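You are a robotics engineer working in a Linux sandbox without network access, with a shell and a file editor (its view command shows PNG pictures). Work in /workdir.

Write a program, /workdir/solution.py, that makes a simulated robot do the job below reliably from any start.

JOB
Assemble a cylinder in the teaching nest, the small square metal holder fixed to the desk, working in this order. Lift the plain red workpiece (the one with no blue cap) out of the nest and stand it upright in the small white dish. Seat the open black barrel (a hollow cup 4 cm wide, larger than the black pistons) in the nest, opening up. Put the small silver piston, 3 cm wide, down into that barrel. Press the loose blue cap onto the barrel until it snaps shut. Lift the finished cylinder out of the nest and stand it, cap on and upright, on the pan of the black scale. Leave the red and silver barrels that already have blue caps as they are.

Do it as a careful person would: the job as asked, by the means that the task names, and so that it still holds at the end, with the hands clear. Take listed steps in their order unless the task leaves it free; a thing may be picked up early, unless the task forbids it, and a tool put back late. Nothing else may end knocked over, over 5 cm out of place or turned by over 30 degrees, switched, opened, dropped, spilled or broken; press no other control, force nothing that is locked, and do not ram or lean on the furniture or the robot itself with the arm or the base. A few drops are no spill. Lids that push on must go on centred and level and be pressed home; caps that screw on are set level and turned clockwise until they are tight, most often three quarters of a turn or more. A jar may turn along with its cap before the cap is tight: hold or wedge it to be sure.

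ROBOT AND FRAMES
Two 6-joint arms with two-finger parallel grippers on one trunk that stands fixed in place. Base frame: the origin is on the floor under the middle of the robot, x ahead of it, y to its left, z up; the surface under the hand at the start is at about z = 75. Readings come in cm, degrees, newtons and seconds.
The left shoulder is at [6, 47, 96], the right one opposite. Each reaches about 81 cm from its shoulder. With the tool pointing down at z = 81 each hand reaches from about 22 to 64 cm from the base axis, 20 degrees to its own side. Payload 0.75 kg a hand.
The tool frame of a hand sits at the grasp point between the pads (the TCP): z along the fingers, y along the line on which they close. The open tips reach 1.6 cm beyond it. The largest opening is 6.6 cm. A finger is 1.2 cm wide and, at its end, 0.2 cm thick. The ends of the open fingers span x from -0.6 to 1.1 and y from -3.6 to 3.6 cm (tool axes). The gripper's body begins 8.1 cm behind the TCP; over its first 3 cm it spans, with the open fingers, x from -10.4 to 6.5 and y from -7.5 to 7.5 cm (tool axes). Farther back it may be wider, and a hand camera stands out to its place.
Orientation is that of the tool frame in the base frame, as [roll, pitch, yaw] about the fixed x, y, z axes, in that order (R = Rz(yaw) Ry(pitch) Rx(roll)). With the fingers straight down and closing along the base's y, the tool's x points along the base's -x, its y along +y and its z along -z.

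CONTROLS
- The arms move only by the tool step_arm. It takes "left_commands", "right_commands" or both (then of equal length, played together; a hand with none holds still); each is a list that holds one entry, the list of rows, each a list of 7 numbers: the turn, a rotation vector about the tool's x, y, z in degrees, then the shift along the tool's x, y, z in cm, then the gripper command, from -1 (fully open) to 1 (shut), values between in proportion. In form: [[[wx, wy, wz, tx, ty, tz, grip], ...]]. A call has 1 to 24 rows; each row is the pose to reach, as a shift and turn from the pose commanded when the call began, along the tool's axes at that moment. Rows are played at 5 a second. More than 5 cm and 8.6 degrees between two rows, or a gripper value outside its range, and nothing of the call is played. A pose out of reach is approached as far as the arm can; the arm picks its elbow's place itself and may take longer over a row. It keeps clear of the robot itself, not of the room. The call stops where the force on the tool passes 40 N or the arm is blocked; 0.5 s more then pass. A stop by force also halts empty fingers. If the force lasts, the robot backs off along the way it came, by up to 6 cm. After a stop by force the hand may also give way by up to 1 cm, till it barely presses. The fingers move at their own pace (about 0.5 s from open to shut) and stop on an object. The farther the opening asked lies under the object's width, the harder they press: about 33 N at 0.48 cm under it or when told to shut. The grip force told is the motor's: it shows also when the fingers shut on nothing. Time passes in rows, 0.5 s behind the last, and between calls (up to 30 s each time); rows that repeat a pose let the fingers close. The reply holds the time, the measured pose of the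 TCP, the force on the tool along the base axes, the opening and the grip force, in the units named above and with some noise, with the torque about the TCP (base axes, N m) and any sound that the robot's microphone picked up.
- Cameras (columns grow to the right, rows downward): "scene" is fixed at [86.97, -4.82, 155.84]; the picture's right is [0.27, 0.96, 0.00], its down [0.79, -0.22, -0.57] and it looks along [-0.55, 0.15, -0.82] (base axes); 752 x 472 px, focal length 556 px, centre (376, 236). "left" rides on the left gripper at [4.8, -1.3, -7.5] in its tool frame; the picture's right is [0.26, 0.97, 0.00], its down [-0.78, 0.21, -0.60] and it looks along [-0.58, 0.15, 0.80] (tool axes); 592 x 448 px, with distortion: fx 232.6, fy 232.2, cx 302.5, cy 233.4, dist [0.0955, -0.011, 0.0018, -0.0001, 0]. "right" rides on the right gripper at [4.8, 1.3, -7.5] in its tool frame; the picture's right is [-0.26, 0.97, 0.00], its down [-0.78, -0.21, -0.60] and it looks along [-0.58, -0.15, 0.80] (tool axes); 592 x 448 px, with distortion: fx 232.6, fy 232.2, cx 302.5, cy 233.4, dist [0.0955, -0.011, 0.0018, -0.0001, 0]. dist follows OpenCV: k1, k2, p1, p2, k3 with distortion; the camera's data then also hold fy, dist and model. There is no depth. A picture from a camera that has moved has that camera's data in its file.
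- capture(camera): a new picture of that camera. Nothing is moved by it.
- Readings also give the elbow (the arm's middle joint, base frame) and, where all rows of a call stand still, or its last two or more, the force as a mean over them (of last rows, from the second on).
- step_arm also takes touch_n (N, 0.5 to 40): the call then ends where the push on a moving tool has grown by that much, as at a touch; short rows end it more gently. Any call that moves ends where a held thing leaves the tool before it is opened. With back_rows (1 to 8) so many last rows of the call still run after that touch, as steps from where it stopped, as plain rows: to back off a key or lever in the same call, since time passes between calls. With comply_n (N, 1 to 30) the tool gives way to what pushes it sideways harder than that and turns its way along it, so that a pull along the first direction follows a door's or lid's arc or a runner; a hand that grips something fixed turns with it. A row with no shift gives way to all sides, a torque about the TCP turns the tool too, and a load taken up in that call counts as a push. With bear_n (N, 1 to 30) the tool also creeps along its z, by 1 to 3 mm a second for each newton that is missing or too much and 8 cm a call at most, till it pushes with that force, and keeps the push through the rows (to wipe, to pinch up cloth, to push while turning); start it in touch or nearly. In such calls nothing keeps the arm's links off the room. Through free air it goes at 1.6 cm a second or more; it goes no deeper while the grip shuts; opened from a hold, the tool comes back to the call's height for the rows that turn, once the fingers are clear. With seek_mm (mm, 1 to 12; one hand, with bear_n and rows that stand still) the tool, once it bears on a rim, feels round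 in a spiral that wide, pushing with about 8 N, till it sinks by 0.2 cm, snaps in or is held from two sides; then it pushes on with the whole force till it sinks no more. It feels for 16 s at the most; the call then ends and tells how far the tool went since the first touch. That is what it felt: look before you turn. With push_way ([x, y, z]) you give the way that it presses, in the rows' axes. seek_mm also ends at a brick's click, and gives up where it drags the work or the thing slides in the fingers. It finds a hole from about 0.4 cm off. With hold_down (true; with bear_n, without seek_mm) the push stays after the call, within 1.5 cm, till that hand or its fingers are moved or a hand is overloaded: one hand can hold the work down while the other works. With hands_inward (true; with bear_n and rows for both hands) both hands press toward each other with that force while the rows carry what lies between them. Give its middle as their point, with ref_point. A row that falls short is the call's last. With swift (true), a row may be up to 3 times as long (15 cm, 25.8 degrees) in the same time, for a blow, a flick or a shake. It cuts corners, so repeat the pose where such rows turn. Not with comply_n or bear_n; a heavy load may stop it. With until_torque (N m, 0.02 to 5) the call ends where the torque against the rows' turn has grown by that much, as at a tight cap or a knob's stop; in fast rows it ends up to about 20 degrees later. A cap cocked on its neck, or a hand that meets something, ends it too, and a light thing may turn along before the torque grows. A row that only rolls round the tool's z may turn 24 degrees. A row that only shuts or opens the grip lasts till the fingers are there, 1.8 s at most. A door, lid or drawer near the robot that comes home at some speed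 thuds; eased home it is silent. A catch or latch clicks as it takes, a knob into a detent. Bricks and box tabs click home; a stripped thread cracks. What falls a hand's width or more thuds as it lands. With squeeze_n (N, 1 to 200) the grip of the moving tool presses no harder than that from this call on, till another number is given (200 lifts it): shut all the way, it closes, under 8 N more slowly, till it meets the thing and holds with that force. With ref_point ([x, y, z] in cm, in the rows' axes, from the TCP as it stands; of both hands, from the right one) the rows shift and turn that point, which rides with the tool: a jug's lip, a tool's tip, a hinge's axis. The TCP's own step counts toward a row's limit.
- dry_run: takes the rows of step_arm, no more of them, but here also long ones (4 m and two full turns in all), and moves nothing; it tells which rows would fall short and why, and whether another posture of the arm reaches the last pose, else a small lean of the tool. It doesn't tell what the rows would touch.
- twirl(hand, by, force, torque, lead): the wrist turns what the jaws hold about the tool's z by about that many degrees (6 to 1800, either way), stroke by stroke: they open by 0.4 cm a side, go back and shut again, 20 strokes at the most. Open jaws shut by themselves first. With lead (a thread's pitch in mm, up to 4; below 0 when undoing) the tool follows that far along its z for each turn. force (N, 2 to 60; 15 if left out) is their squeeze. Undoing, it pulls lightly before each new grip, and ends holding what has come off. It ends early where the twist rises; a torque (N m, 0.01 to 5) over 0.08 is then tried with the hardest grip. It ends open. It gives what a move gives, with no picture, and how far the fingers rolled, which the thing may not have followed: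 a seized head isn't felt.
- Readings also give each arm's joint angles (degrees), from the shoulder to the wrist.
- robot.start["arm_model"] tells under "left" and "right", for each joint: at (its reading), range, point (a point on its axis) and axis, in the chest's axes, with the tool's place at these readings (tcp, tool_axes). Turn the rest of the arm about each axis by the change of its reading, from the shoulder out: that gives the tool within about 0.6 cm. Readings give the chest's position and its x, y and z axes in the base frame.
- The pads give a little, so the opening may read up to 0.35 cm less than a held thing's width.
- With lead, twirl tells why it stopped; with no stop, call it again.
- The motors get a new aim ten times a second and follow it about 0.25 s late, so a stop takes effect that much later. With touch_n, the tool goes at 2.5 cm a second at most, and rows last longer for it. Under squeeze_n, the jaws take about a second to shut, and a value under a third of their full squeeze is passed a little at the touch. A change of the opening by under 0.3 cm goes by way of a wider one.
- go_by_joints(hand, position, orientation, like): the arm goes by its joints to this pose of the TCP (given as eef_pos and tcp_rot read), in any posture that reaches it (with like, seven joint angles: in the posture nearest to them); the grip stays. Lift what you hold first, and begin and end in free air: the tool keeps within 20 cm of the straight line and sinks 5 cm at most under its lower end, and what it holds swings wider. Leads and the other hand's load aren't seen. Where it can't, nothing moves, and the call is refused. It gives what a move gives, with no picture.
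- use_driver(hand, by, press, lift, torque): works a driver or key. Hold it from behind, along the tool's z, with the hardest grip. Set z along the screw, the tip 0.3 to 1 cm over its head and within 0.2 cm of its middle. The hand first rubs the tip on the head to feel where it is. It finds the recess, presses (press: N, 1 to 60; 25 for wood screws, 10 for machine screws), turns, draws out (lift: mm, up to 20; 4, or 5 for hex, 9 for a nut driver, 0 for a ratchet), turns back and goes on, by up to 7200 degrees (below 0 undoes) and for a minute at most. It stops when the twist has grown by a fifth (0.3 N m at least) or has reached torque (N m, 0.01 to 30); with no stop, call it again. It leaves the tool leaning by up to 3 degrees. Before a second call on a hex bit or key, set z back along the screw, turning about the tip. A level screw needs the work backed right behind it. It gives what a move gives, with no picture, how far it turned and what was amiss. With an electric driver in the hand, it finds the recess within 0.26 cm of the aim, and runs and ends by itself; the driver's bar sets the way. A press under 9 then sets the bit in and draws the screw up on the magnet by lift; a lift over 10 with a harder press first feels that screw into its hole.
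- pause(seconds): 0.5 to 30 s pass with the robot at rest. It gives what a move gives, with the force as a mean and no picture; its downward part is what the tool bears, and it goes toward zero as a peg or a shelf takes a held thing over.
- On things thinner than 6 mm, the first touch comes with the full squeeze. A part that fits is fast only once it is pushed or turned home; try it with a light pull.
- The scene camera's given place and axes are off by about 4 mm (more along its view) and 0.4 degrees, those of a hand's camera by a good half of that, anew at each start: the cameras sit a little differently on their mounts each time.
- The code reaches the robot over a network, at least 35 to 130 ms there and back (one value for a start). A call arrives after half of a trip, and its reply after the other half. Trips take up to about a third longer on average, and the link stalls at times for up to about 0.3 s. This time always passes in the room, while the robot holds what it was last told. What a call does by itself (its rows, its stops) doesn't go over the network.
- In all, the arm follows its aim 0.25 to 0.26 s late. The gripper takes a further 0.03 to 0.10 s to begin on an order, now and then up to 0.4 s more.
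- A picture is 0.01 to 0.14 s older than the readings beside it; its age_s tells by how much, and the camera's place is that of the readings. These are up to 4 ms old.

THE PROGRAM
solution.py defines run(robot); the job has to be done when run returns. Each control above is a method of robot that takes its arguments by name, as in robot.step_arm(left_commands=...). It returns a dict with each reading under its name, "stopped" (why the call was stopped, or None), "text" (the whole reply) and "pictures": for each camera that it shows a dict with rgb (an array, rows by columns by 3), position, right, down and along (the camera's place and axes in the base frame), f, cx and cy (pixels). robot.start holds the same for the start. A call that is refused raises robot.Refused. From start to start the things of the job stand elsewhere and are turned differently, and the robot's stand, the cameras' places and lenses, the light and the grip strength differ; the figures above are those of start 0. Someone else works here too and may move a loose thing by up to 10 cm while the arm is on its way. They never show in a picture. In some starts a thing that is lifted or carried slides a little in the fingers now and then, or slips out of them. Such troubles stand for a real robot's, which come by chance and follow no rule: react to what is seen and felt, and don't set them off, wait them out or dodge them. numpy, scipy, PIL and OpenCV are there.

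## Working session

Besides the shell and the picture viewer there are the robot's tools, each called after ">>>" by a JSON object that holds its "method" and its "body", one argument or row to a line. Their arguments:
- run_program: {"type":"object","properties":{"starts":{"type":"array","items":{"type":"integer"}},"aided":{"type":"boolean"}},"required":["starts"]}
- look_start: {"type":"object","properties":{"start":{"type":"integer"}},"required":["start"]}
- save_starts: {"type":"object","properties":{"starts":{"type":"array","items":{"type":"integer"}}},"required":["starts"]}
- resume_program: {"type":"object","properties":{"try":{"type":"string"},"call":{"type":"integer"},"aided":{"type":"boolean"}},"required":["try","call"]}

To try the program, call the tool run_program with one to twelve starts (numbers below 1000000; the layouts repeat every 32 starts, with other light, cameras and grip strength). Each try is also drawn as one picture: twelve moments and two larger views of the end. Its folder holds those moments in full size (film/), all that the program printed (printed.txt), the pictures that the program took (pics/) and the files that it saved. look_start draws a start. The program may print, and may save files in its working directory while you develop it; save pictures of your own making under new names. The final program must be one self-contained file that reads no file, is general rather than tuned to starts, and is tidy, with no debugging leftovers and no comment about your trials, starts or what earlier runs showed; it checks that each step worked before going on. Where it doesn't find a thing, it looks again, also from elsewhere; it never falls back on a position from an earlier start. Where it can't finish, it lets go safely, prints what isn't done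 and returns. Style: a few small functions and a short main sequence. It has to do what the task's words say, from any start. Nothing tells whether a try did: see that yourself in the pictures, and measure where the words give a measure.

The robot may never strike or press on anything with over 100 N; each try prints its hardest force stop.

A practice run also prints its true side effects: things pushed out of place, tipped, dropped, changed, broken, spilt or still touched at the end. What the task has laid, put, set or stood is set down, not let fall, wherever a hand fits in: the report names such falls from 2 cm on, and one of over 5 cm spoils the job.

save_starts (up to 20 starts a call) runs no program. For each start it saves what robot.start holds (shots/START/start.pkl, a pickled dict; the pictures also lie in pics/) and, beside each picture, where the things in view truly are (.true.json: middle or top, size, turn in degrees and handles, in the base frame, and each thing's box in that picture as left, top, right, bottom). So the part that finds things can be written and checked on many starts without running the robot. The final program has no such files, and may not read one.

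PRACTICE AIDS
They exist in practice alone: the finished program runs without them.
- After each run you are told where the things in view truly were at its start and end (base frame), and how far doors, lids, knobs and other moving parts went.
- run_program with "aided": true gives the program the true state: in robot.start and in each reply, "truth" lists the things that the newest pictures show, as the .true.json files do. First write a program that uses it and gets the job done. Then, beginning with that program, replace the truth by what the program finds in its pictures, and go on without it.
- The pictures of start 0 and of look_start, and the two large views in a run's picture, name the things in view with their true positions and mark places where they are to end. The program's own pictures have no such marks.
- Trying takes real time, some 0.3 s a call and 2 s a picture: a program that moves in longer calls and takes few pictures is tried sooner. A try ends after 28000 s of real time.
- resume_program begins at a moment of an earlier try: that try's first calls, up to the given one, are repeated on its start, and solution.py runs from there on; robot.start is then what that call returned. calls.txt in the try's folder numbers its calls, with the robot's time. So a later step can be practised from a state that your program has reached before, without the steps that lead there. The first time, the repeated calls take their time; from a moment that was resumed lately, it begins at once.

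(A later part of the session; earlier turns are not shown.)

```bash
cd /workdir && ls dev runs | head -80 && wc -l dev/c*.py && cat dev/c1_geom.py dev/c2_arm.py
```

```text
dev:
base.py
build.sh
c1_geom.py
c2_arm.py
c3_view.py
c4_things.py
c5_hand.py
c6_job.py
e1.py
e2.py
e3.py
e4.py
e5.py
e6.py
e7.py
e7_base.py
e8.py
hook.py
kin.py
load.py
old
vis.py
x_common.py
z_end.py

runs:
002_start5
003_start5
004_start5
005_start5
006_start5
007_start0
008_start5
009_start5
010_start5
011_start5
012_start5
013_start5
014_start5
015_start5
016_start5
017_start5
018_start5
019_start5
020_start5
021_start5
022_start1
022_start2
022_start3
023_start1
023_start10
023_start11
023_start12
023_start13
023_start14
023_start2
023_start4
023_start6
023_start7
023_start8
023_start9
   92 dev/c1_geom.py
  175 dev/c2_arm.py
  148 dev/c3_view.py
  152 dev/c4_things.py
  227 dev/c5_hand.py
  207 dev/c6_job.py
 1001 total
"""Assemble a cylinder in the teaching nest and stand it on the scale.

Things are found in the scene picture and then measured from close by with the camera of the
hand that works on them, so that the errors of the arm's readings cancel. Units: cm, degrees.
"""
from contextlib import suppress
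from dataclasses import dataclass, field
from functools import cached_property

import cv2
import numpy as np
from scipy.spatial import cKDTree
from scipy.spatial.transform import Rotation

UP = np.array([0.0, 0.0, 1.0])
DESK = 75.0
CRUISE = 87.5                            # least height of a travelling hand
OPEN = 6.6                               # widest gap of the fingers
PINCH = np.array([0.3, 0.0, 1.1])        # middle of the fingertips' pads, tool frame


class Trouble(Exception):
    """A step did not work."""


class Missing(Trouble):
    """A thing is not where it seemed to be."""

    def __init__(self, thing, pose):
        super().__init__(f"the {thing.name} is not at {pose.p.round(1)}")
        self.thing, self.pose = thing, pose


# ---------------------------------------------------------------- geometry

def unit(v):
    return v / np.linalg.norm(v, axis=-1, keepdims=True)


def turn(rotvec):
    return Rotation.from_rotvec(rotvec, degrees=True).as_matrix()


def rotvec(R):
    return Rotation.from_matrix(R).as_rotvec(degrees=True)


def swing(a, b):
    """The smallest turn that takes direction a to direction b."""
    return Rotation.align_vectors([b], [a])[0].as_matrix()


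def angle(a, b):
    return np.degrees(np.arccos(np.clip(unit(a) @ unit(b), -1, 1)))


def grid(*axes):
    return np.stack(np.meshgrid(*axes, indexing="ij"), -1)


@dataclass
class Pose:
    p: np.ndarray
    R: np.ndarray = field(default_factory=lambda: np.eye(3))

    def __matmul__(self, other):
        if isinstance(other, Pose):
            return Pose(self @ other.p, self.R @ other.R)
        return np.asarray(other) @ self.R.T + self.p

    def __add__(self, shift):
        return Pose(self.p + shift, self.R)

    @property
    def inv(self):
        return Pose(-self.p @ self.R, self.R.T)

    @property
    def axis(self):
        return self.R[:, 2]


def leaning(heading, lean):
    """Tool axes with the fingers closing level and leaning from straight down toward heading."""
    return turn([0, 0, heading]) @ turn([0, 180 - lean, 0])


def in_fingers(points, gap, margin):
    """Which points (tool frame) lie in the two wedge-shaped fingers."""
    x, y, back = points[..., 0], np.abs(points[..., 1]) - gap / 2, 1.6 - points[..., 2]
    return ((back > -margin) & (back < 6.5) & (y > -margin) & (y < 0.28 + 0.45 * back + margin)
            & (x > -0.16 - 0.33 * back - margin) & (x < 0.8 + 0.25 * back + margin))


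# ---------------------------------------------------------------- arms

class Arm:
    """One arm, moved by its joints so that the friction of each can be made up for."""

    JOINTS = [0, 1, 3, 4, 5, 6]
    NIMBLE = np.array([0.05, 1, 0, 1, 1, 0])                    # the joints' shares in small corrections
    STIFFNESS = np.array([0.75, 4.6, 4.0, 0.18, 1.3, 0.18])     # N m for each degree that a joint gives
    tip = PINCH                                                 # the point of the tool that is steered

    def __init__(self, robot, name):
        self.robot, self.name = robot, name
        start, model = robot.start, robot.start["arm_model"][name]
        chest = Pose(np.array(start["chest position"]), np.array(start["chest axes"]).T)
        self.zero = np.array(model["at"])[self.JOINTS]
        self.limits = np.array(model["range"])[self.JOINTS].T
        self.points = chest @ np.array(model["point"])[self.JOINTS]
        self.axes = unit(np.array(model["axis"])[self.JOINTS] @ chest.R.T)
        self.home = Pose(chest @ model["tcp"], turn(rotvec(chest.R @ np.array(model["tool_axes"]).T)))
        self.shoulder = self.points[1]
        self.skew = Pose(np.zeros(3))       # the tool as it truly stands, in the axes of its reading
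        self.opening, self.command, self.aim, self.heard = OPEN, None, None, ""
        self.read(start)

    def forward(self, q, point=np.zeros(3)):
        """The tool's pose at joint angles q, and the Jacobian of a point of the tool."""
        link, points, axes = Pose(np.zeros(3)), [], []
        for origin, axis, R in zip(self.points, self.axes, turn(self.axes * (q - self.zero)[:, None])):
            points.append(link @ origin)
            axes.append(link.R @ axis)
            link = link @ Pose(origin - R @ origin, R)
        tool = link @ self.home @ self.skew
        return tool, np.c_[np.radians(np.cross(axes, tool @ point - points)), axes].T

    def inverse(self, pose, q):
        """Joint angles near q that reach the pose."""
        q = np.array(q, float)
        for _ in range(60):
            at, jacobian = self.forward(q)
            miss = np.r_[pose.p - at.p, rotvec(pose.R @ at.R.T)]
            if np.abs(miss).max() < 1e-3:
                return q
            step = np.linalg.solve(jacobian.T @ jacobian + 1e-5 * np.eye(6), jacobian.T @ miss)
            q += step * min(1, 20 / np.abs(step).max())
        raise Trouble(f"the {self.name} arm does not reach {pose.p.round(1)}")

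    def posture(self, pose):
        """The joint angles for a pose, with the wrist bent the way it is at the start."""
        q = self.inverse(pose, self.zero)
        if q[4] < 0:
            q = q * [1, 1, 1, 1, -1, 1] + [0, 0, 0, 180, 0, 180]
        return self.inverse(pose, (q + 180) % 360 - 180)

    @property
    def rates(self):
        """How far the tip moves for one degree of each joint."""
        return self.forward(self.q, self.tip)[1][:3]

    def lead(self, q, way=0):
        """Degrees by which the commands must lead the joints to turn them forward (1) or back (-1)."""
        load = 0.023 * np.linalg.norm((self.forward(q)[0].p - self.shoulder)[:2])
        return np.array([0, -0.15 - load, -0.4, 0, -0.15, 0]) + way * np.array([0.17, load - 0.15, 0.35, 0.24, 0.3, 0.24])

    def read(self, reply):
        self.gap = reply[f"{self.name}_finger_gap"]
        self.heard += str(reply.get("heard", ""))
        R = Rotation.from_euler("xyz", reply[f"{self.name}_tcp_rot"], degrees=True).as_matrix()
        self.pose = Pose(np.array(reply[f"{self.name}_eef_pos"]), R) @ self.skew
        self.q = self.inverse(self.pose, np.array(reply[f"{self.name}_joint angles"])[self.JOINTS])

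    def anchor(self):
        """Command the arm to stay where it is, so that the commanded pose is known."""
        pose = self.forward(self.q + self.lead(self.q))[0] @ self.skew.inv
        self.read(self.robot.go_by_joints(
            hand=self.name, position=pose.p.tolist(), like=np.insert(self.q, 2, 0).tolist(),
            orientation=Rotation.from_matrix(pose.R).as_euler("xyz", degrees=True).tolist()))
        self.command = pose

    def play(self, path):
        """Command the joint angles of path, one a row."""
        if self.command is None:
            self.anchor()
        poses = [self.command]
        for q in path:
            poses += between(poses[-1], self.forward(q)[0] @ self.skew.inv, 4.5, 8.0)
        for first in range(1, len(poses), 24):
            steps = [poses[first - 1].inv @ pose for pose in poses[first:first + 24]]
            rows = [[*rotvec(s.R).tolist(), *s.p.tolist(), 1 - 2 * self.opening / OPEN] for s in steps]
            self.command = None
            reply = self.robot.step_arm(**{f"{self.name}_commands": [rows]})
            self.read(reply)
            if reply["stopped"]:
                raise Trouble(f"the {self.name} arm was stopped: {reply['stopped']}")
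        self.command, self.aim = poses[-1], path[-1]

    def move(self, *poses, pace=2.0):
        """Go through the poses on straight lines, at pace cm a row, and ease to a stop."""
        path, last = [self.q], self.pose
        for pose in poses:
            for step in between(last, pose, pace, 6.0):
                q = self.inverse(step, path[-1])
                strides = np.abs(q - path[-1]) / np.repeat([2 * pace, 8], 3)
                path += list(np.linspace(path[-1], q, 2 + int(strides.max()))[1:])
            last = pose
        ways = np.tanh(np.diff(path, axis=0) / 0.03)
        rows = [q + self.lead(q, way) for q, way in zip(path, [ways[0], *ways])]
        self.play([*rows[:-1], *(rows[-1] - share * (path[-1] - path[-2]) for share in (0.45, 0.13, 0, 0))])

    def creep(self, step):
        """Turn the joints a little. Each first takes up its slack, and keeps what push it has that way."""
        way = np.sign(step) * (np.abs(step) > 0.03)
        rest = self.q + self.lead(self.q)
        slack = self.q + self.lead(self.q, 1) - rest
        taut = rest + way * np.clip(way * (self.aim - rest), 0.85 * slack, slack + 0.7)
        shares = np.linspace(0, np.pi, 4 + int(np.linalg.norm(self.rates @ step) / 0.4))
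        self.play([*(taut + step * (1 - np.cos(share)) / 2 for share in shares), taut + step])

    def nudge(self, shift):
        """Creep so that the tip moves by about that much."""
        self.creep(self.NIMBLE * (np.linalg.pinv(self.rates * self.NIMBLE) @ shift))

    def steer(self, point, within):
        """Creep till the tip is that near the point."""
        for _ in range(7):
            miss = point - self.pose @ self.tip
            note("  steer", miss, "lead", self.aim - self.q)
            if np.linalg.norm(miss) < within:
                return
            self.nudge(miss)

    def settle(self, pose, within):
        self.move(pose, pace=1.0)
        self.steer(pose @ self.tip, within)

    def travel(self, pose):
        """Rise above the things on the desk, swing over by the joints, and come down to the pose."""
        def high(p):
            return p + UP * max(0, CRUISE - p.p[2])

        first, last = self.inverse(high(self.pose), self.q), self.posture(high(pose))
        path = np.linspace(first, last, 2 + int(np.abs(last - first).max() / 5))
        self.move(*[high(self.forward(q)[0]) for q in path], pose, pace=2.5)

    def grip(self, opening):
        """Let the arm rest, then move the fingers."""
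        for self.opening, rows in ((self.opening, 1), (opening, 3)):
            self.play([self.q + self.lead(self.q)] * rows)

    def over(self, point, height):
        """The place at that height from which the tip sinks to the point."""
        return point + height * self.rates[:, 1] / self.rates[2, 1]

    def sink(self, level):
        """Lower the tip by the shoulder alone, down to the level or till it bears. Returns its height."""
        for _ in range(12):
            drop = (self.pose @ self.tip)[2] - level
            note("  sink", drop, "lead", self.aim - self.q)
            if drop < 0.1 or self.aim[1] - self.q[1] > 0.2:
                break
            self.creep(np.eye(6)[1] * min(drop, 0.6) / -self.rates[2, 1])
        return (self.pose @ self.tip)[2]

    def press(self, force):
        """Push down with about that force at the tip, which rests on something firm."""
        give = force / 100 * np.degrees(-self.rates[2]) / self.STIFFNESS
        self.play([self.q + self.lead(self.q, np.eye(6)[1]) + share * give for share in (0.4, 0.8, 1, 1, 1)])


def between(a, b, length, degrees):
    """Poses on the way from a to b, at most that far apart; the last is b."""
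    spin = rotvec(b.R @ a.R.T)
    count = int(max(np.linalg.norm(b.p - a.p) / length, np.linalg.norm(spin) / degrees)) + 1
    return [Pose(a.p + (b.p - a.p) * k / count, turn(spin * k / count) @ a.R) for k in range(1, count + 1)]
```

```bash
cd /workdir && cat dev/c3_view.py dev/c4_things.py
```

```text
# ---------------------------------------------------------------- pictures

def camera_pose(picture):
    return Pose(np.array(picture["position"], float),
                turn(rotvec(np.column_stack([picture[k] for k in ("right", "down", "along")]))))


def sample(image, pixels):
    """The image's values at an array of pixel positions."""
    flat = np.clip(pixels, -1e4, 1e4).astype(np.float32).reshape(-1, pixels.shape[-2], 2)
    values = cv2.remap(image, flat, None, cv2.INTER_CUBIC, borderMode=cv2.BORDER_REPLICATE)
    return values.reshape(pixels.shape[:-1] + image.shape[2:])


class View:
    """A picture with its camera's model and with what stands in the way."""

    def __init__(self, picture, pose=None, tool=None, gap=OPEN):
        self.picture, self.pose, self.tool, self.gap = picture, pose or camera_pose(picture), tool, gap
        rgb = picture["rgb"].astype(np.float32)
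        grey = rgb.min(2)
        low, high = np.percentile(grey, [85, 97])
        self.rgb = rgb / rgb[(grey >= low) & (grey <= high)].mean(0)      # the desk is white
        self.light = self.rgb ** 2.2
        self.grain = 0.004 + np.median(np.linalg.norm(np.diff(cv2.blur(self.rgb, (1, 3)), axis=1), axis=2))
        self.free = np.pad(np.ones(np.array(grey.shape) - 6, np.float32), 3)

    def project(self, points):
        c, q = self.picture, self.pose.inv @ points
        x, y = np.moveaxis(np.clip(q[..., :2] / np.maximum(q[..., 2:], 0.01), -2, 2), -1, 0)
        k1, k2, p1, p2, k3 = c.get("dist", np.zeros(5))
        r2 = x * x + y * y
        gain = 1 + r2 * (k1 + r2 * (k2 + r2 * k3))
        return np.stack([(x * gain + 2 * p1 * x * y + p2 * (r2 + 2 * x * x)) * c["f"] + c["cx"],
                         (y * gain + p1 * (r2 + 2 * y * y) + 2 * p2 * x * y) * c.get("fy", c["f"]) + c["cy"]], -1)

    def cover(self, part, pose):
        """Leave out the piece of the picture that this part fills."""
        rings = [circle(radius + 0.15, z)[:, :3] for radius, *ends in part.bodies for z in ends]
        cv2.fillConvexPoly(self.free, cv2.convexHull(self.project(pose @ np.vstack(rings)).astype(np.int32)), 0)
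        return self

    def shows(self, points):
        """Which points lie in the free part of the picture and not behind the fingers."""
        shown = sample(self.free, self.project(points)) > 0.5
        if self.tool is not None:
            eye = self.tool.inv @ self.pose.p
            rays = self.tool.inv @ points - eye
            for z in np.arange(-4.5, 1.65, 0.2):
                reach = (z - eye[2]) / np.maximum(rays[..., 2:], 0.01)
                shown &= ~(in_fingers(eye + reach * rays, self.gap, 0.1) & (reach[..., 0] < 0.97))
        return shown

    def edges(self, points, tangents, contrast, reach):
        """For each point of an outline, the nearby edge: its pixel, its normal and how clear it is."""
        pixels = self.project(points)
        along = unit(self.project(points + 0.01 * tangents) - pixels + 1e-9)
        normals = along[:, ::-1] * [1, -1]
        offsets = np.arange(-reach - 1.75, reach + 1.8, 0.25)
        line = pixels[:, None] + offsets[:, None] * normals[:, None]
        offsets = offsets[3:-3]

        def steps(image):
            profile = sum(sample(image, line + side * along[:, None]) for side in (-1, 0, 1)) / 3
            step = profile[:, 6:] - profile[:, :-6]
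            return np.where(contrast == 0, np.linalg.norm(step, axis=2), np.maximum(0, contrast * step.sum(2) / 1.7))

        # Only in linear light does an edge lie at the same place whatever is behind it.
        top = steps(self.light)
        left, right = np.roll(top, 2, 1), np.roll(top, -2, 1)
        places = offsets + (right - left) / np.maximum(4 * (2 * top - left - right), 1e-9)
        peak = (np.abs(places - offsets) < 0.2) & (top > left) & (np.abs(offsets) <= reach)
        strength = peak * steps(self.rgb) / self.grain
        best = np.arange(len(points)), np.argmax(strength * (1 - 0.6 * (offsets / reach) ** 2), 1)
        shift = np.clip(places[best], -reach, reach)
        return pixels + shift[:, None] * normals, normals, np.clip((strength[best] - 1.5) / 4, 0, 1)


def align(view, outline, pose, spans, step):
    """Shift the pose, by up to spans, to where its outline lies best on the picture's edges."""
    marks = outline(pose.inv @ view.pose.p)
    marks = marks[view.shows(pose @ marks[:, :3])]
    if len(marks) < 20:
        return pose
    local, tangents, contrast = np.split(marks[::1 + len(marks) // 150], [3, 6], axis=1)
    along = unit(view.project(pose @ (local + 0.01 * tangents)) - view.project(pose @ local))
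    fine, coarse = (cv2.GaussianBlur(np.log(view.rgb.mean(2) + 0.1), (0, 0), blur) for blur in (1.5, 4.5))
    slopes = np.dstack(np.gradient(fine - coarse)[::-1])
    slopes *= view.free[..., None] / np.hypot(np.linalg.norm(slopes, axis=2, keepdims=True), 0.013)
    shifts = grid(*[np.arange(-span, span + 0.01, step) for span in spans]).reshape(-1, 1, 3)
    slopes = sample(slopes, view.project(pose @ local + shifts))
    across, askew = (slopes * along[:, ::-1] * [1, -1]).sum(2), (slopes * along).sum(2)
    scores = across * np.where(contrast.T == 0, across, contrast.T * np.abs(across)) - askew ** 2
    return pose + shifts[np.argmax(scores.mean(1)), 0]


def fit(view, outline, pose, shift=3.0, tilt=6.0, reaches=(5, 3.5, 2.5, 1.5, 1.5)):
    """Fit outline(eye) to the picture's edges, starting from pose, which is good to about shift
    and tilt. Returns the pose and the share of the outline that lies on an edge."""
    guess, doubt = pose, np.r_[np.broadcast_to(shift, 3), np.broadcast_to(tilt, 3)]
    for reach in reaches:
        marks = outline(pose.inv @ view.pose.p)
        shown = view.shows(pose @ marks[:, :3])
        if shown.mean() < 0.25:
            return pose, 0.0
        local, tangents, contrast = np.split(marks[shown], [3, 6], axis=1)
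        found, normals, trust = view.edges(pose @ local, tangents @ pose.R.T, contrast, reach)

        def misses(p):
            return ((view.project(p @ local) - found) * normals).sum(1)

        def nudged(d):
            return Pose(pose.p + d[:3], turn(d[3:]) @ pose.R)

        slope = np.array([(misses(nudged(d)) - misses(pose)) / 0.01 for d in 0.01 * np.eye(6)]).T
        for _ in range(4):
            miss = misses(pose)
            weight = trust / (1 + (miss / (0.25 * reach)) ** 2) / (0.6 * reach) ** 2
            drift = np.r_[pose.p - guess.p, rotvec(pose.R @ guess.R.T)]
            pose = nudged(-np.linalg.solve(slope.T @ (slope * weight[:, None]) + np.diag(doubt ** -2.0),
                                           slope.T @ (weight * miss) + drift / doubt ** 2))
    return pose, np.mean(np.sqrt(trust) / (1 + (misses(pose) / 0.6) ** 4))


# An outline has a row for each of its points: place, tangent, and +1 or -1 where it is
# known that the picture is lighter or darker on its left.

def lines(*corners, spacing=0.15, contrast=0):
    """The outline that runs straight from corner to corner."""
    rows = []
    for a, b in zip(np.array(corners[:-1], float), np.array(corners[1:], float)):
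        count = max(2, round(np.linalg.norm(b - a) / spacing))
        rows += [[*(a + (b - a) * k / (count + 1)), *unit(b - a), contrast] for k in range(1, count + 1)]
    return np.array(rows)


def circle(radius, z, angles=np.radians(np.arange(0, 360, 3)), contrast=0):
    """The outline of a level circle at these angles (radians)."""
    cos, sin, one = np.cos(angles), np.sin(angles), np.ones_like(angles)
    return np.c_[radius * cos, radius * sin, z * one, -sin, cos, 0 * one, contrast * one]


def rectangle(x, y, z, corner, **options):
    """The straight sides of a level rectangle with these half widths and round corners."""
    sides = [[corner - x, -y, z], [x - corner, -y, z]], [[x, corner - y, z], [x, y - corner, z]]
    return np.vstack([lines(*np.array(side) * [flip, flip, 1], **options) for side in sides for flip in (1, -1)])


# ---------------------------------------------------------------- things

@dataclass(eq=False)
class Thing:
    """Something on the desk. Its pose is that of the middle of its underside, with z upward."""
    name: str
    colour: str = "any"
    face: np.ndarray = None     # the level outline by which it is spotted
    ground: str = "any"         # the colour around it
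    yaws: tuple = (0,)          # the turns in which it is looked for
    seat: tuple = (0, 0, 0)     # where it bears what is put on it
    clarity: float = 0.62       # the least share of its outline that a close look must find

    def outline(self, eye):
        """The edges that show from the point eye."""
        return self.face[self.face[:, 6] != 0]

    def locate(self, view, expected, reach):
        """Its pose in a close view, and the share of its outline that is found there."""
        guesses = [align(view, self.outline, expected @ Pose(np.zeros(3), turn([0, 0, yaw])), (2.4, 2.4, 1.05), 0.15)
                   for yaw in (-3, 0, 3)]
        return max((fit(view, self.outline, guess, 0.5, (2, 2, 4)) for guess in guesses), key=lambda f: f[1])


@dataclass(eq=False)
class Part(Thing):
    """A round part."""
    clarity: float = 0.45
    bodies: tuple = ()          # its stacked cylinders: radius, from, to
    rims: tuple = ()            # its circular edges: radius, height, arc (0 far, 180 near), contrast
    width: float = 4.0          # where it is gripped
    pinch: float = 2.0          # height at which it is gripped
    tilt: float = 0.0           # how far it leans forward as it is put in place

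    def outline(self, eye):
        far, distance, pieces = np.arctan2(-eye[1], -eye[0]), np.hypot(eye[0], eye[1]), []
        for radius, z, first, last, contrast in self.rims:
            arc = np.radians(np.arange(first + 2, last, 5 / np.sqrt(radius)))
            pieces.append(circle(radius, z, far + np.r_[arc, -arc], contrast))
        for radius, low, high in self.bodies:
            for side in (-1, 1) if high - low > 0.5 and distance > 2 * radius else ():
                a = far + side * np.arccos(-radius / distance)
                x, y = radius * np.cos(a), radius * np.sin(a)
                pieces.append(lines([x, y, low + 0.05], [x, y, high - 0.05], spacing=0.12))
        return np.vstack(pieces)

    def locate(self, view, expected, reach):
        places = spot(view, self, expected.p[2] + np.arange(-1, 1.1, 0.4), expected.p, reach, 12)
        fits = [(*fit(view, self.outline, pose), score) for score, pose in places if score > 0.3]
        return max(fits, key=lambda f: f[1] * f[2] ** 0.5, default=(expected, 0))[:2]


@dataclass(eq=False)
class Fixture(Thing):
    """A thing made of boxes, each given by its lowest and highest corner."""
    boxes: tuple = ()

    @cached_property
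    def edges(self):
        return np.vstack([lines(corners[a], corners[a | b], spacing=0.2)
                          for corners in (grid(*np.transpose(box)).reshape(8, 3) for box in self.boxes)
                          for a in range(8) for b in (1, 2, 4) if not a & b])

    def outline(self, eye):
        inner = np.array(self.boxes) + [[0.02], [-0.02]]
        crossings = (inner[:, :, None] - self.edges[:, :3]) / (eye - self.edges[:, :3] + 1e-9)
        return self.edges[~(crossings.max(1).min(2) > crossings.min(1).max(2).clip(0)).any(0)]


WORKPIECE = Part("red workpiece", "red", circle(2.0, 2.5), bodies=[(2.0, 0, 2.5)], rims=[
    (1.94, 2.5, 0, 85, 0), (2.0, 2.4, 115, 180, 0), (2.0, 0.12, 110, 180, 0), (1.255, 2.5, 0, 180, 0)])
BARREL = Part("black barrel", "black", circle(2.0, 2.5), seat=(0, 0, 2.5), bodies=[(2.0, 0, 2.5)], rims=[
    (2.01, 2.49, 0, 180, 0), (1.55, 2.5, 0, 180, 0), (2.0, 0.1, 110, 180, 0)])
PISTON = Part("silver piston", "silver", circle(1.42, 0.57), width=0.8, pinch=1.65, tilt=24,
              bodies=[(1.47, 0, 0.6), (0.4, 0.6, 2.0)], rims=[
    (1.395, 0.56, 18, 75, 0), (1.465, 0.53, 120, 180, 0), (1.48, 0.385, 100, 180, 1),
    (1.48, 0.235, 100, 180, -1), (1.465, 0.055, 110, 180, 0), (0.32, 2.0, 0, 180, 0)])
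CAP = Part("loose blue cap", "blue", circle(1.97, 1.1), width=3.95, pinch=1.3, tilt=11,
           bodies=[(2.0, 0.3, 1.1)], rims=[
    (1.955, 1.1, 0, 180, 0), (0.44, 1.1, 0, 180, 0), (2.0, 0.33, 110, 180, 0)])
CYLINDER = Part("finished cylinder", "blue", circle(1.97, 3.3), bodies=[(2.0, 0, 3.3)], rims=[
    (1.955, 3.3, 0, 180, 0), (0.44, 3.3, 0, 180, 0), (2.0, 2.52, 110, 180, 0), (2.0, 0.1, 110, 180, 0)])
DISH = Thing("white dish", "white",
             np.vstack([rectangle(3.25, 3.25, 1.2, 0.6, contrast=-1), rectangle(3.5, 3.5, 1.2, 0.8)]),
             ground="white", yaws=range(0, 90, 6), seat=(0, 0, 0.2))
SCALE = Thing("scale", "black", rectangle(11, 8.5, 1.8, 2.0, spacing=0.4, contrast=-1),
              ground="white", yaws=range(0, 180, 4), seat=(0, 0, 1.8))
NEST = Fixture("nest", seat=(-0.3, 0, 3.8), clarity=0.4, boxes=[
    [(-3.0, -3.98, 0), (3.0, 3.98, 0.33)], [(-2.67, -3.02, 2.95), (2.67, 3.02, 3.8)], [(2.23, -3.02, 3.8), (2.67, 3.02, 5.22)],
    [(-2.65, -2.97, 3.8), (2.23, -2.55, 4.78)], [(-2.65, 2.55, 3.8), (2.23, 2.97, 4.78)]])


def colour_map(rgb, colour):
    """How much each pixel has that colour, from 0 to 1."""
    r, g, b = np.moveaxis(rgb, -1, 0)
    most, least = rgb.max(-1), rgb.min(-1)
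    value = {"red": lambda: ((r - np.maximum(g, b)) / (r + 0.1) - 0.2) / 0.2,
             "blue": lambda: ((b - r) / (b + 0.1) - 0.2) / 0.15,
             "black": lambda: np.minimum((0.5 - most) / 0.2, (0.16 - most + least) / 0.06),
             "silver": lambda: np.minimum((least - 0.25) / 0.15, (0.3 - (most - least) / (most + 0.1)) / 0.12),
             "white": lambda: (least - 0.35) / 0.5,
             "any": lambda: np.ones_like(r)}
    return np.clip(value[colour](), 0, 1)


def plan_view(view, z, middle, reach, cell):
    """The picture as seen from above, on the level z: its points, their colours, and which show."""
    steps = np.arange(-reach, reach, cell)
    points = grid(middle[0] + steps, middle[1] + steps, [z])[:, :, 0]
    return points, sample(view.rgb, view.project(points)), view.shows(points).astype(np.float32)


def likeness(rgb, shown, thing, cell):
    """For each yaw and each place in a plan view, how well the thing's face fits in outline and colour."""
    smooth = cv2.GaussianBlur(rgb, (0, 0), 0.8)
    dx, dy = np.gradient(smooth, axis=(0, 1))
    xx, yy, xy = (dx * dx).sum(2), (dy * dy).sum(2), (dx * dy).sum(2)
    size = xx + yy + (0.04 * (0.3 + smooth.mean(2))) ** 2
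    colour, ground = colour_map(rgb, thing.colour), colour_map(rgb, thing.ground)
    half = int(np.linalg.norm(thing.face[:, :2], axis=1).max() / cell) + 6

    def mean(image, kernel, weights=1, least=0.3):
        total = cv2.filter2D(image * shown, -1, kernel * weights / kernel.sum(), borderType=cv2.BORDER_CONSTANT)
        return total / cv2.filter2D(shown, -1, kernel / kernel.sum(), borderType=cv2.BORDER_CONSTANT).clip(least)

    for yaw in thing.yaws:
        R = turn([0, 0, yaw])
        cells = np.round((thing.face[:, :3] @ R.T)[:, :2] / cell).astype(np.int32) + half
        tx, ty, _ = (thing.face[:, 3:6] @ R.T).T
        border, straight, slanted, area = np.zeros((4, 2 * half + 1, 2 * half + 1), np.float32)
        for kernel, values in ((border, 1), (straight, ty * ty - tx * tx), (slanted, -2 * tx * ty)):
            kernel[tuple(cells.T)] = values
        cv2.fillConvexPoly(area, cv2.convexHull(cells[:, ::-1].copy()), 1)
        around = cv2.dilate(area, np.ones((11, 11))) - cv2.dilate(area, np.ones((7, 7)))
        edge = mean((xx - yy) / size, border, straight, 0.6) + mean(2 * xy / size, border, slanted, 0.6)
        yield edge * (1.25 * mean(colour, area)).clip(0, 1) * (1.25 * mean(ground, around)).clip(0, 1)


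def spot(view, thing, levels, middle, reach, count):
    """Places within reach of middle where the thing may stand on one of the levels: (score, pose), best first."""
    radius, height = np.linalg.norm(thing.face[:, :2], axis=1).max(), thing.face[0, 2]
    cell, places = max(0.125, radius / 35), []
    for level in levels:
        points, rgb, shown = plan_view(view, level + height, middle, reach + radius, cell)
        scores = np.array(list(likeness(rgb, shown, thing, cell)))
        best = scores.max(0) * (np.linalg.norm(points[..., :2] - middle[:2], axis=-1) < reach)
        for i, j in np.argwhere((best == cv2.dilate(best, np.ones((15, 15)))) & (best > 0.1)):
            yaw = thing.yaws[np.argmax(scores[:, i, j])]
            places.append((best[i, j], Pose(points[i, j] - height * UP, turn([0, 0, yaw]))))
    return sorted(places, key=lambda place: -place[0])[:count]
```

```bash
cd /workdir && cat dev/c5_hand.py
```

```text
# ---------------------------------------------------------------- hands

FINGERTIPS = np.vstack([lines(*np.array(corners) * [1, side, 1], spacing=0.1) for side in (1, -1) for corners in (
    [[-1.08, 3.555, -0.9], [-0.16, 3.3, 1.6], [0.8, 3.3, 1.6]], [[0.8, 3.576, 1.6], [1.19, 4.472, -0.4]])])


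def grasp(part, foot, R):
    """The pose of a tool with axes R that grips the part standing on the point foot."""
    return Pose(foot + part.pinch * UP - R @ PINCH, R)


def ahead(R):
    """The level direction in which a tool with axes R looks."""
    return unit(np.cross(R[:, 1], UP))


class Hand(Arm):
    """An arm that picks parts up and sets them down, guided by its own camera."""

    def __init__(self, robot, name):
        super().__init__(robot, name)
        picture = robot.start["pictures"][name]
        self.mount = self.eye = self.pose.inv @ camera_pose(picture)        # as given, and as it is
        self.backdrop, self.calibrated = picture["rgb"], 0
        self.part = self.held = self.source = None      # what it holds, how, and where it took it
        side = np.sign(self.shoulder[1])
        self.stances = Pose(self.shoulder + [29, -13 * side, 2], leaning(-24 * side, 0)), self.pose

    @property
    def tip(self):
        return self.held.p if self.part else PINCH

    def look(self):
        """A view from the hand's camera; it also renews the tool's pose."""
        picture = self.robot.capture(camera=self.name)["pictures"][self.name]
        self.pose = camera_pose(picture) @ self.mount.inv @ self.skew
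        self.q = self.inverse(self.pose, self.q)
        if self.gap > OPEN - 0.1 and self.calibrated < 0.9:
            self.calibrate(picture)
        view = View(picture, self.pose @ self.eye, self.pose, self.gap)
        return self.check_held(view) if self.part else view

    def calibrate(self, picture):
        """Find from the open fingertips how far the camera sits off its given place."""
        self.backdrop = np.maximum(self.backdrop, picture["rgb"])
        view = View({**picture, "rgb": self.backdrop}, self.mount)
        points, tangents = FINGERTIPS[:, :3], FINGERTIPS[:, 3:6]
        along = unit(view.project(points + 0.01 * tangents) - view.project(points))
        outward = 2 * along[:, ::-1] * [1, -1] * np.sign(points[:, 1:2])
        shifts = grid(*[np.arange(-0.8, 0.81, 0.08)] * 3).reshape(-1, 1, 3)
        pixels, light = view.project(points + shifts), np.log(view.rgb.max(2) + 0.1)
        steps = np.clip(sample(light, pixels + outward) - sample(light, pixels - outward), -0.7, 0.7)
        guess = Pose(shifts[np.argmax(np.abs(steps.mean(1))), 0])
        fingers, share = fit(view, lambda eye: FINGERTIPS, guess, 0.5, 0.05, (3, 2, 1.5))
        note(self.name, "calibrate", -fingers.p, share)
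        if share > max(0.6, self.calibrated):
            self.eye, self.calibrated = self.mount + -fingers.p, share

    def level(self, thing, pose):
        """Correct the tool's skew by a part that stands upright. Returns the corrected pose."""
        if not isinstance(thing, Part):
            return pose
        seen, trust = self.pose.inv @ pose, 0.4 if self.part else 1
        skew = rotvec(self.skew.R @ turn(trust * rotvec(swing(pose.axis, UP)) @ self.pose.R))
        self.skew = Pose(np.zeros(3), turn(skew * min(1, 9 / (np.linalg.norm(skew) + 1e-9))))
        self.pose = self.forward(self.q)[0]
        return self.pose @ seen

    def measure(self, thing, expected, reach=4.0):
        """Find the thing near where it is expected."""
        pose, share = thing.locate(self.look(), expected, reach)
        note(self.name, "measure", thing.name, pose.p, np.degrees(pose.axis[:2]), share)
        if share < thing.clarity or angle(pose.axis, UP) > 12 or abs(pose.p[2] - expected.p[2]) > 1.3:
            raise Missing(thing, expected)
        return self.level(thing, pose)

    def approach(self, thing, expected, tool, reach=4.0):
        """Measure the thing from above the tool pose, so that it shows between the fingers or beside the held part."""
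        tool = tool + (1.5 if self.part else -2) * ahead(tool.R)
        self.travel(tool + 5 * UP)
        try:
            return self.measure(thing, expected, reach)
        except Missing:
            self.move(tool + 9 * UP)
            return self.measure(thing, expected, 1.5 * reach)

    def follow(self, thing, last):
        """Measure the thing again after a short move."""
        pose, share = fit(self.look(), thing.outline, last, 0.5, 2.0)
        note(self.name, "follow", thing.name, pose.p, np.degrees(pose.axis[:2]), share, "skew", rotvec(self.skew.R))
        return self.level(thing, pose) if share > thing.clarity + 0.05 else self.measure(thing, last, 1.5)

    def check_held(self, view):
        """Measure how the part lies in the fingers now, and leave it out of the view."""
        part, last = self.part, self.pose @ self.held
        if abs(self.gap - part.width + 0.12) > 0.4:
            raise Trouble(f"the {part.name} is not in the fingers")
        pose, share = fit(view, part.outline, last, [0.08, 0.08, 0.5], 3.0)
        if share < 0.65:
            pad = self.pose @ Pose(PINCH)
            guesses = [pad @ Pose(np.zeros(3), turn([0, spin, 0])) @ pad.inv @ last + slide * UP
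                       for spin in (0, -12, 12, -24, 24) for slide in (0, -0.4, -0.8)]
            other, best = max((fit(view, part.outline, guess, 0.5) for guess in guesses), key=lambda f: f[1])
            if best > share + 0.08:
                pose, share = other, best
        note(self.name, "held", (self.pose.inv @ pose).p, (self.pose.inv @ pose).axis, share, self.gap)
        if share < 0.4:
            raise Trouble(f"the {part.name} lies askew in the fingers")
        self.held = self.pose.inv @ pose
        return view.cover(part, pose)

    def carrying(self, point, R, tilt=0):
        """The tool pose, with axes near R, in which the held part stands on the point, leaning forward by tilt."""
        R = swing(R @ self.held.axis, turn(tilt * R[:, 1]) @ UP) @ R
        return Pose(point - R @ self.held.p, R)

    def pick(self, part, expected, R):
        pose = self.approach(part, expected, grasp(part, expected.p, R))
        self.opening = part.width + 1.6
        for height, within in ((3.2, 0.5), (1.2, 0.3), (0, 0.2)):
            self.settle(grasp(part, pose.p + height * UP, R), within)
            pose = self.follow(part, pose)
        self.steer(pose.p + part.pinch * UP, 0.15)
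        held = self.pose.inv @ pose
        note("grasp", self.pose @ PINCH - pose @ (part.pinch * UP), held.p)
        self.part, self.held, self.source = part, held + [0, -(held @ (part.pinch * UP))[1], 0], (pose.p, R)
        self.grip(0)
        self.move(self.pose + 3 * UP, pace=0.8)
        self.look()

    def bring(self, base, expected, R):
        """Carry the held part to just over the base thing's seat. Returns the base thing's pose."""
        return self.sight(base, self.approach(base, expected, self.carrying(expected @ base.seat, R, self.part.tilt)), R)

    def sight(self, base, pose, R):
        """Measure the base thing from just over its seat."""
        for height in (3.5, 2.2):
            self.settle(self.carrying(pose @ base.seat + height * UP, R, self.part.tilt), 0.4)
            pose = self.follow(base, pose)
        return pose

    def set_down(self, point, R):
        """Lower the held part till it bears on what lies at the point, and let go."""
        self.settle(self.carrying(self.over(point, 1.5), R), 0.15)
        height = self.sink(point[2] - 2) - point[2]
        note("set down", self.pose @ self.tip - point)
        if height > 0.7 and self.source:
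            raise Trouble(f"the {self.part.name} does not go down")
        self.release()

    def offers(self, rim, R):
        """Places at which to try the held part on the barrel, each after a new look."""
        for beyond, aside in ((0, 0), (0, 0), (-0.2, 0), (0.2, 0), (0, 0.2), (0, -0.2)):
            yield rim + beyond * ahead(R) + aside * R[:, 1]
            rim = self.sight(BARREL, Pose(rim - BARREL.seat), R) @ BARREL.seat
        raise Trouble(f"the {self.part.name} does not go into the barrel")

    def insert(self, rim, R):
        """Dip the tilted piston's far edge into the barrel, slide it against the wall and lower it."""
        forward = ahead(R)
        for aim in self.offers(rim, R):
            self.settle(self.carrying(aim - 0.45 * forward + UP, R, self.part.tilt), 0.2)
            self.steer(aim - 0.45 * forward + 0.35 * UP, 0.12)
            self.steer(aim + 0.25 * forward + 0.25 * UP, 0.15)
            height = self.sink(aim[2] - 1.1) - aim[2]
            note("insert", self.pose @ self.tip - aim)
            if height < -0.7:
                return self.release()

    def press_on(self, rim, R):
        """Slide the tilted cap over the barrel till it hooks in, let it fall level, and press till it snaps."""
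        cap, forward = self.part, ahead(R)
        for aim in self.offers(rim, R):
            self.settle(self.carrying(self.over(aim - 0.7 * forward, 0.9), R, cap.tilt), 0.15)
            self.sink(aim[2] - 1)
            for beyond in (-0.25, 0, 0.2):
                self.nudge((aim + beyond * forward - self.pose @ self.tip) * [1, 1, 0] - 0.05 * UP)
                note("slide", self.pose @ self.tip - aim, self.heard)
            self.part = None
            self.grip(cap.width + 1.0)
            self.steer(aim + (cap.pinch - 0.3) * UP, 0.15)
            self.grip(0)
            self.part, self.held = cap, self.pose.inv @ Pose(aim - 0.1 * UP)
            for force in (8, 16, 24):
                self.press(force)
                note("press", force, self.pose @ self.tip - aim, self.heard)
                if "snap" in self.heard:
                    return self.release()

    def release(self):
        """Open the fingers a little and draw them up."""
        opening = self.part.width + min(1.2, 0.6 * self.part.width)
        self.part = None
        self.grip(opening)
        self.move(self.pose + 3 * UP, pace=0.6)

    def inspect(self, part, foot, R):
        """Look from close by whether the part stands on the point foot. Returns its pose."""
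        self.opening = OPEN
        pose = self.approach(part, Pose(foot), grasp(part, foot, R), 2.5)
        note("inspect", part.name, pose.p - foot)
        if np.linalg.norm((pose.p - foot)[:2]) > 1.5 or abs(pose.p[2] - foot[2]) > 0.9:
            raise Trouble(f"the {part.name} is not in its place")
        return pose

    def put_back(self):
        """Set what the hand still holds down where it was taken."""
        if self.part and self.gap > 0.3:
            (point, R), self.source = self.source, None
            self.travel(self.carrying(point + 3 * UP, R))
            self.set_down(point, R)
        self.part = None

    def park(self, stance=0):
        """Go out of the way, with open fingers. The first stance leaves the other arm the most room."""
        self.opening = OPEN
        if np.linalg.norm(self.pose.p - self.stances[stance].p) > 2:
            self.travel(self.stances[stance])

    def hides(self, stance, eye):
        """The share of the desk that the arm hides from the point eye in that stance."""
        rays = unit(grid(np.arange(25, 70, 5), np.arange(-25, 25, 5), [DESK]).reshape(-1, 3) - eye)
        wrist = self.stances[stance] @ [0, 0, -20]
        limb = np.linspace(wrist, [self.stances[stance].p, self.shoulder + 28 * UP], 5).reshape(-1, 1, 3)
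        return (np.linalg.norm(np.cross(limb - eye, rays), axis=2) < 8).any(0).mean()
```

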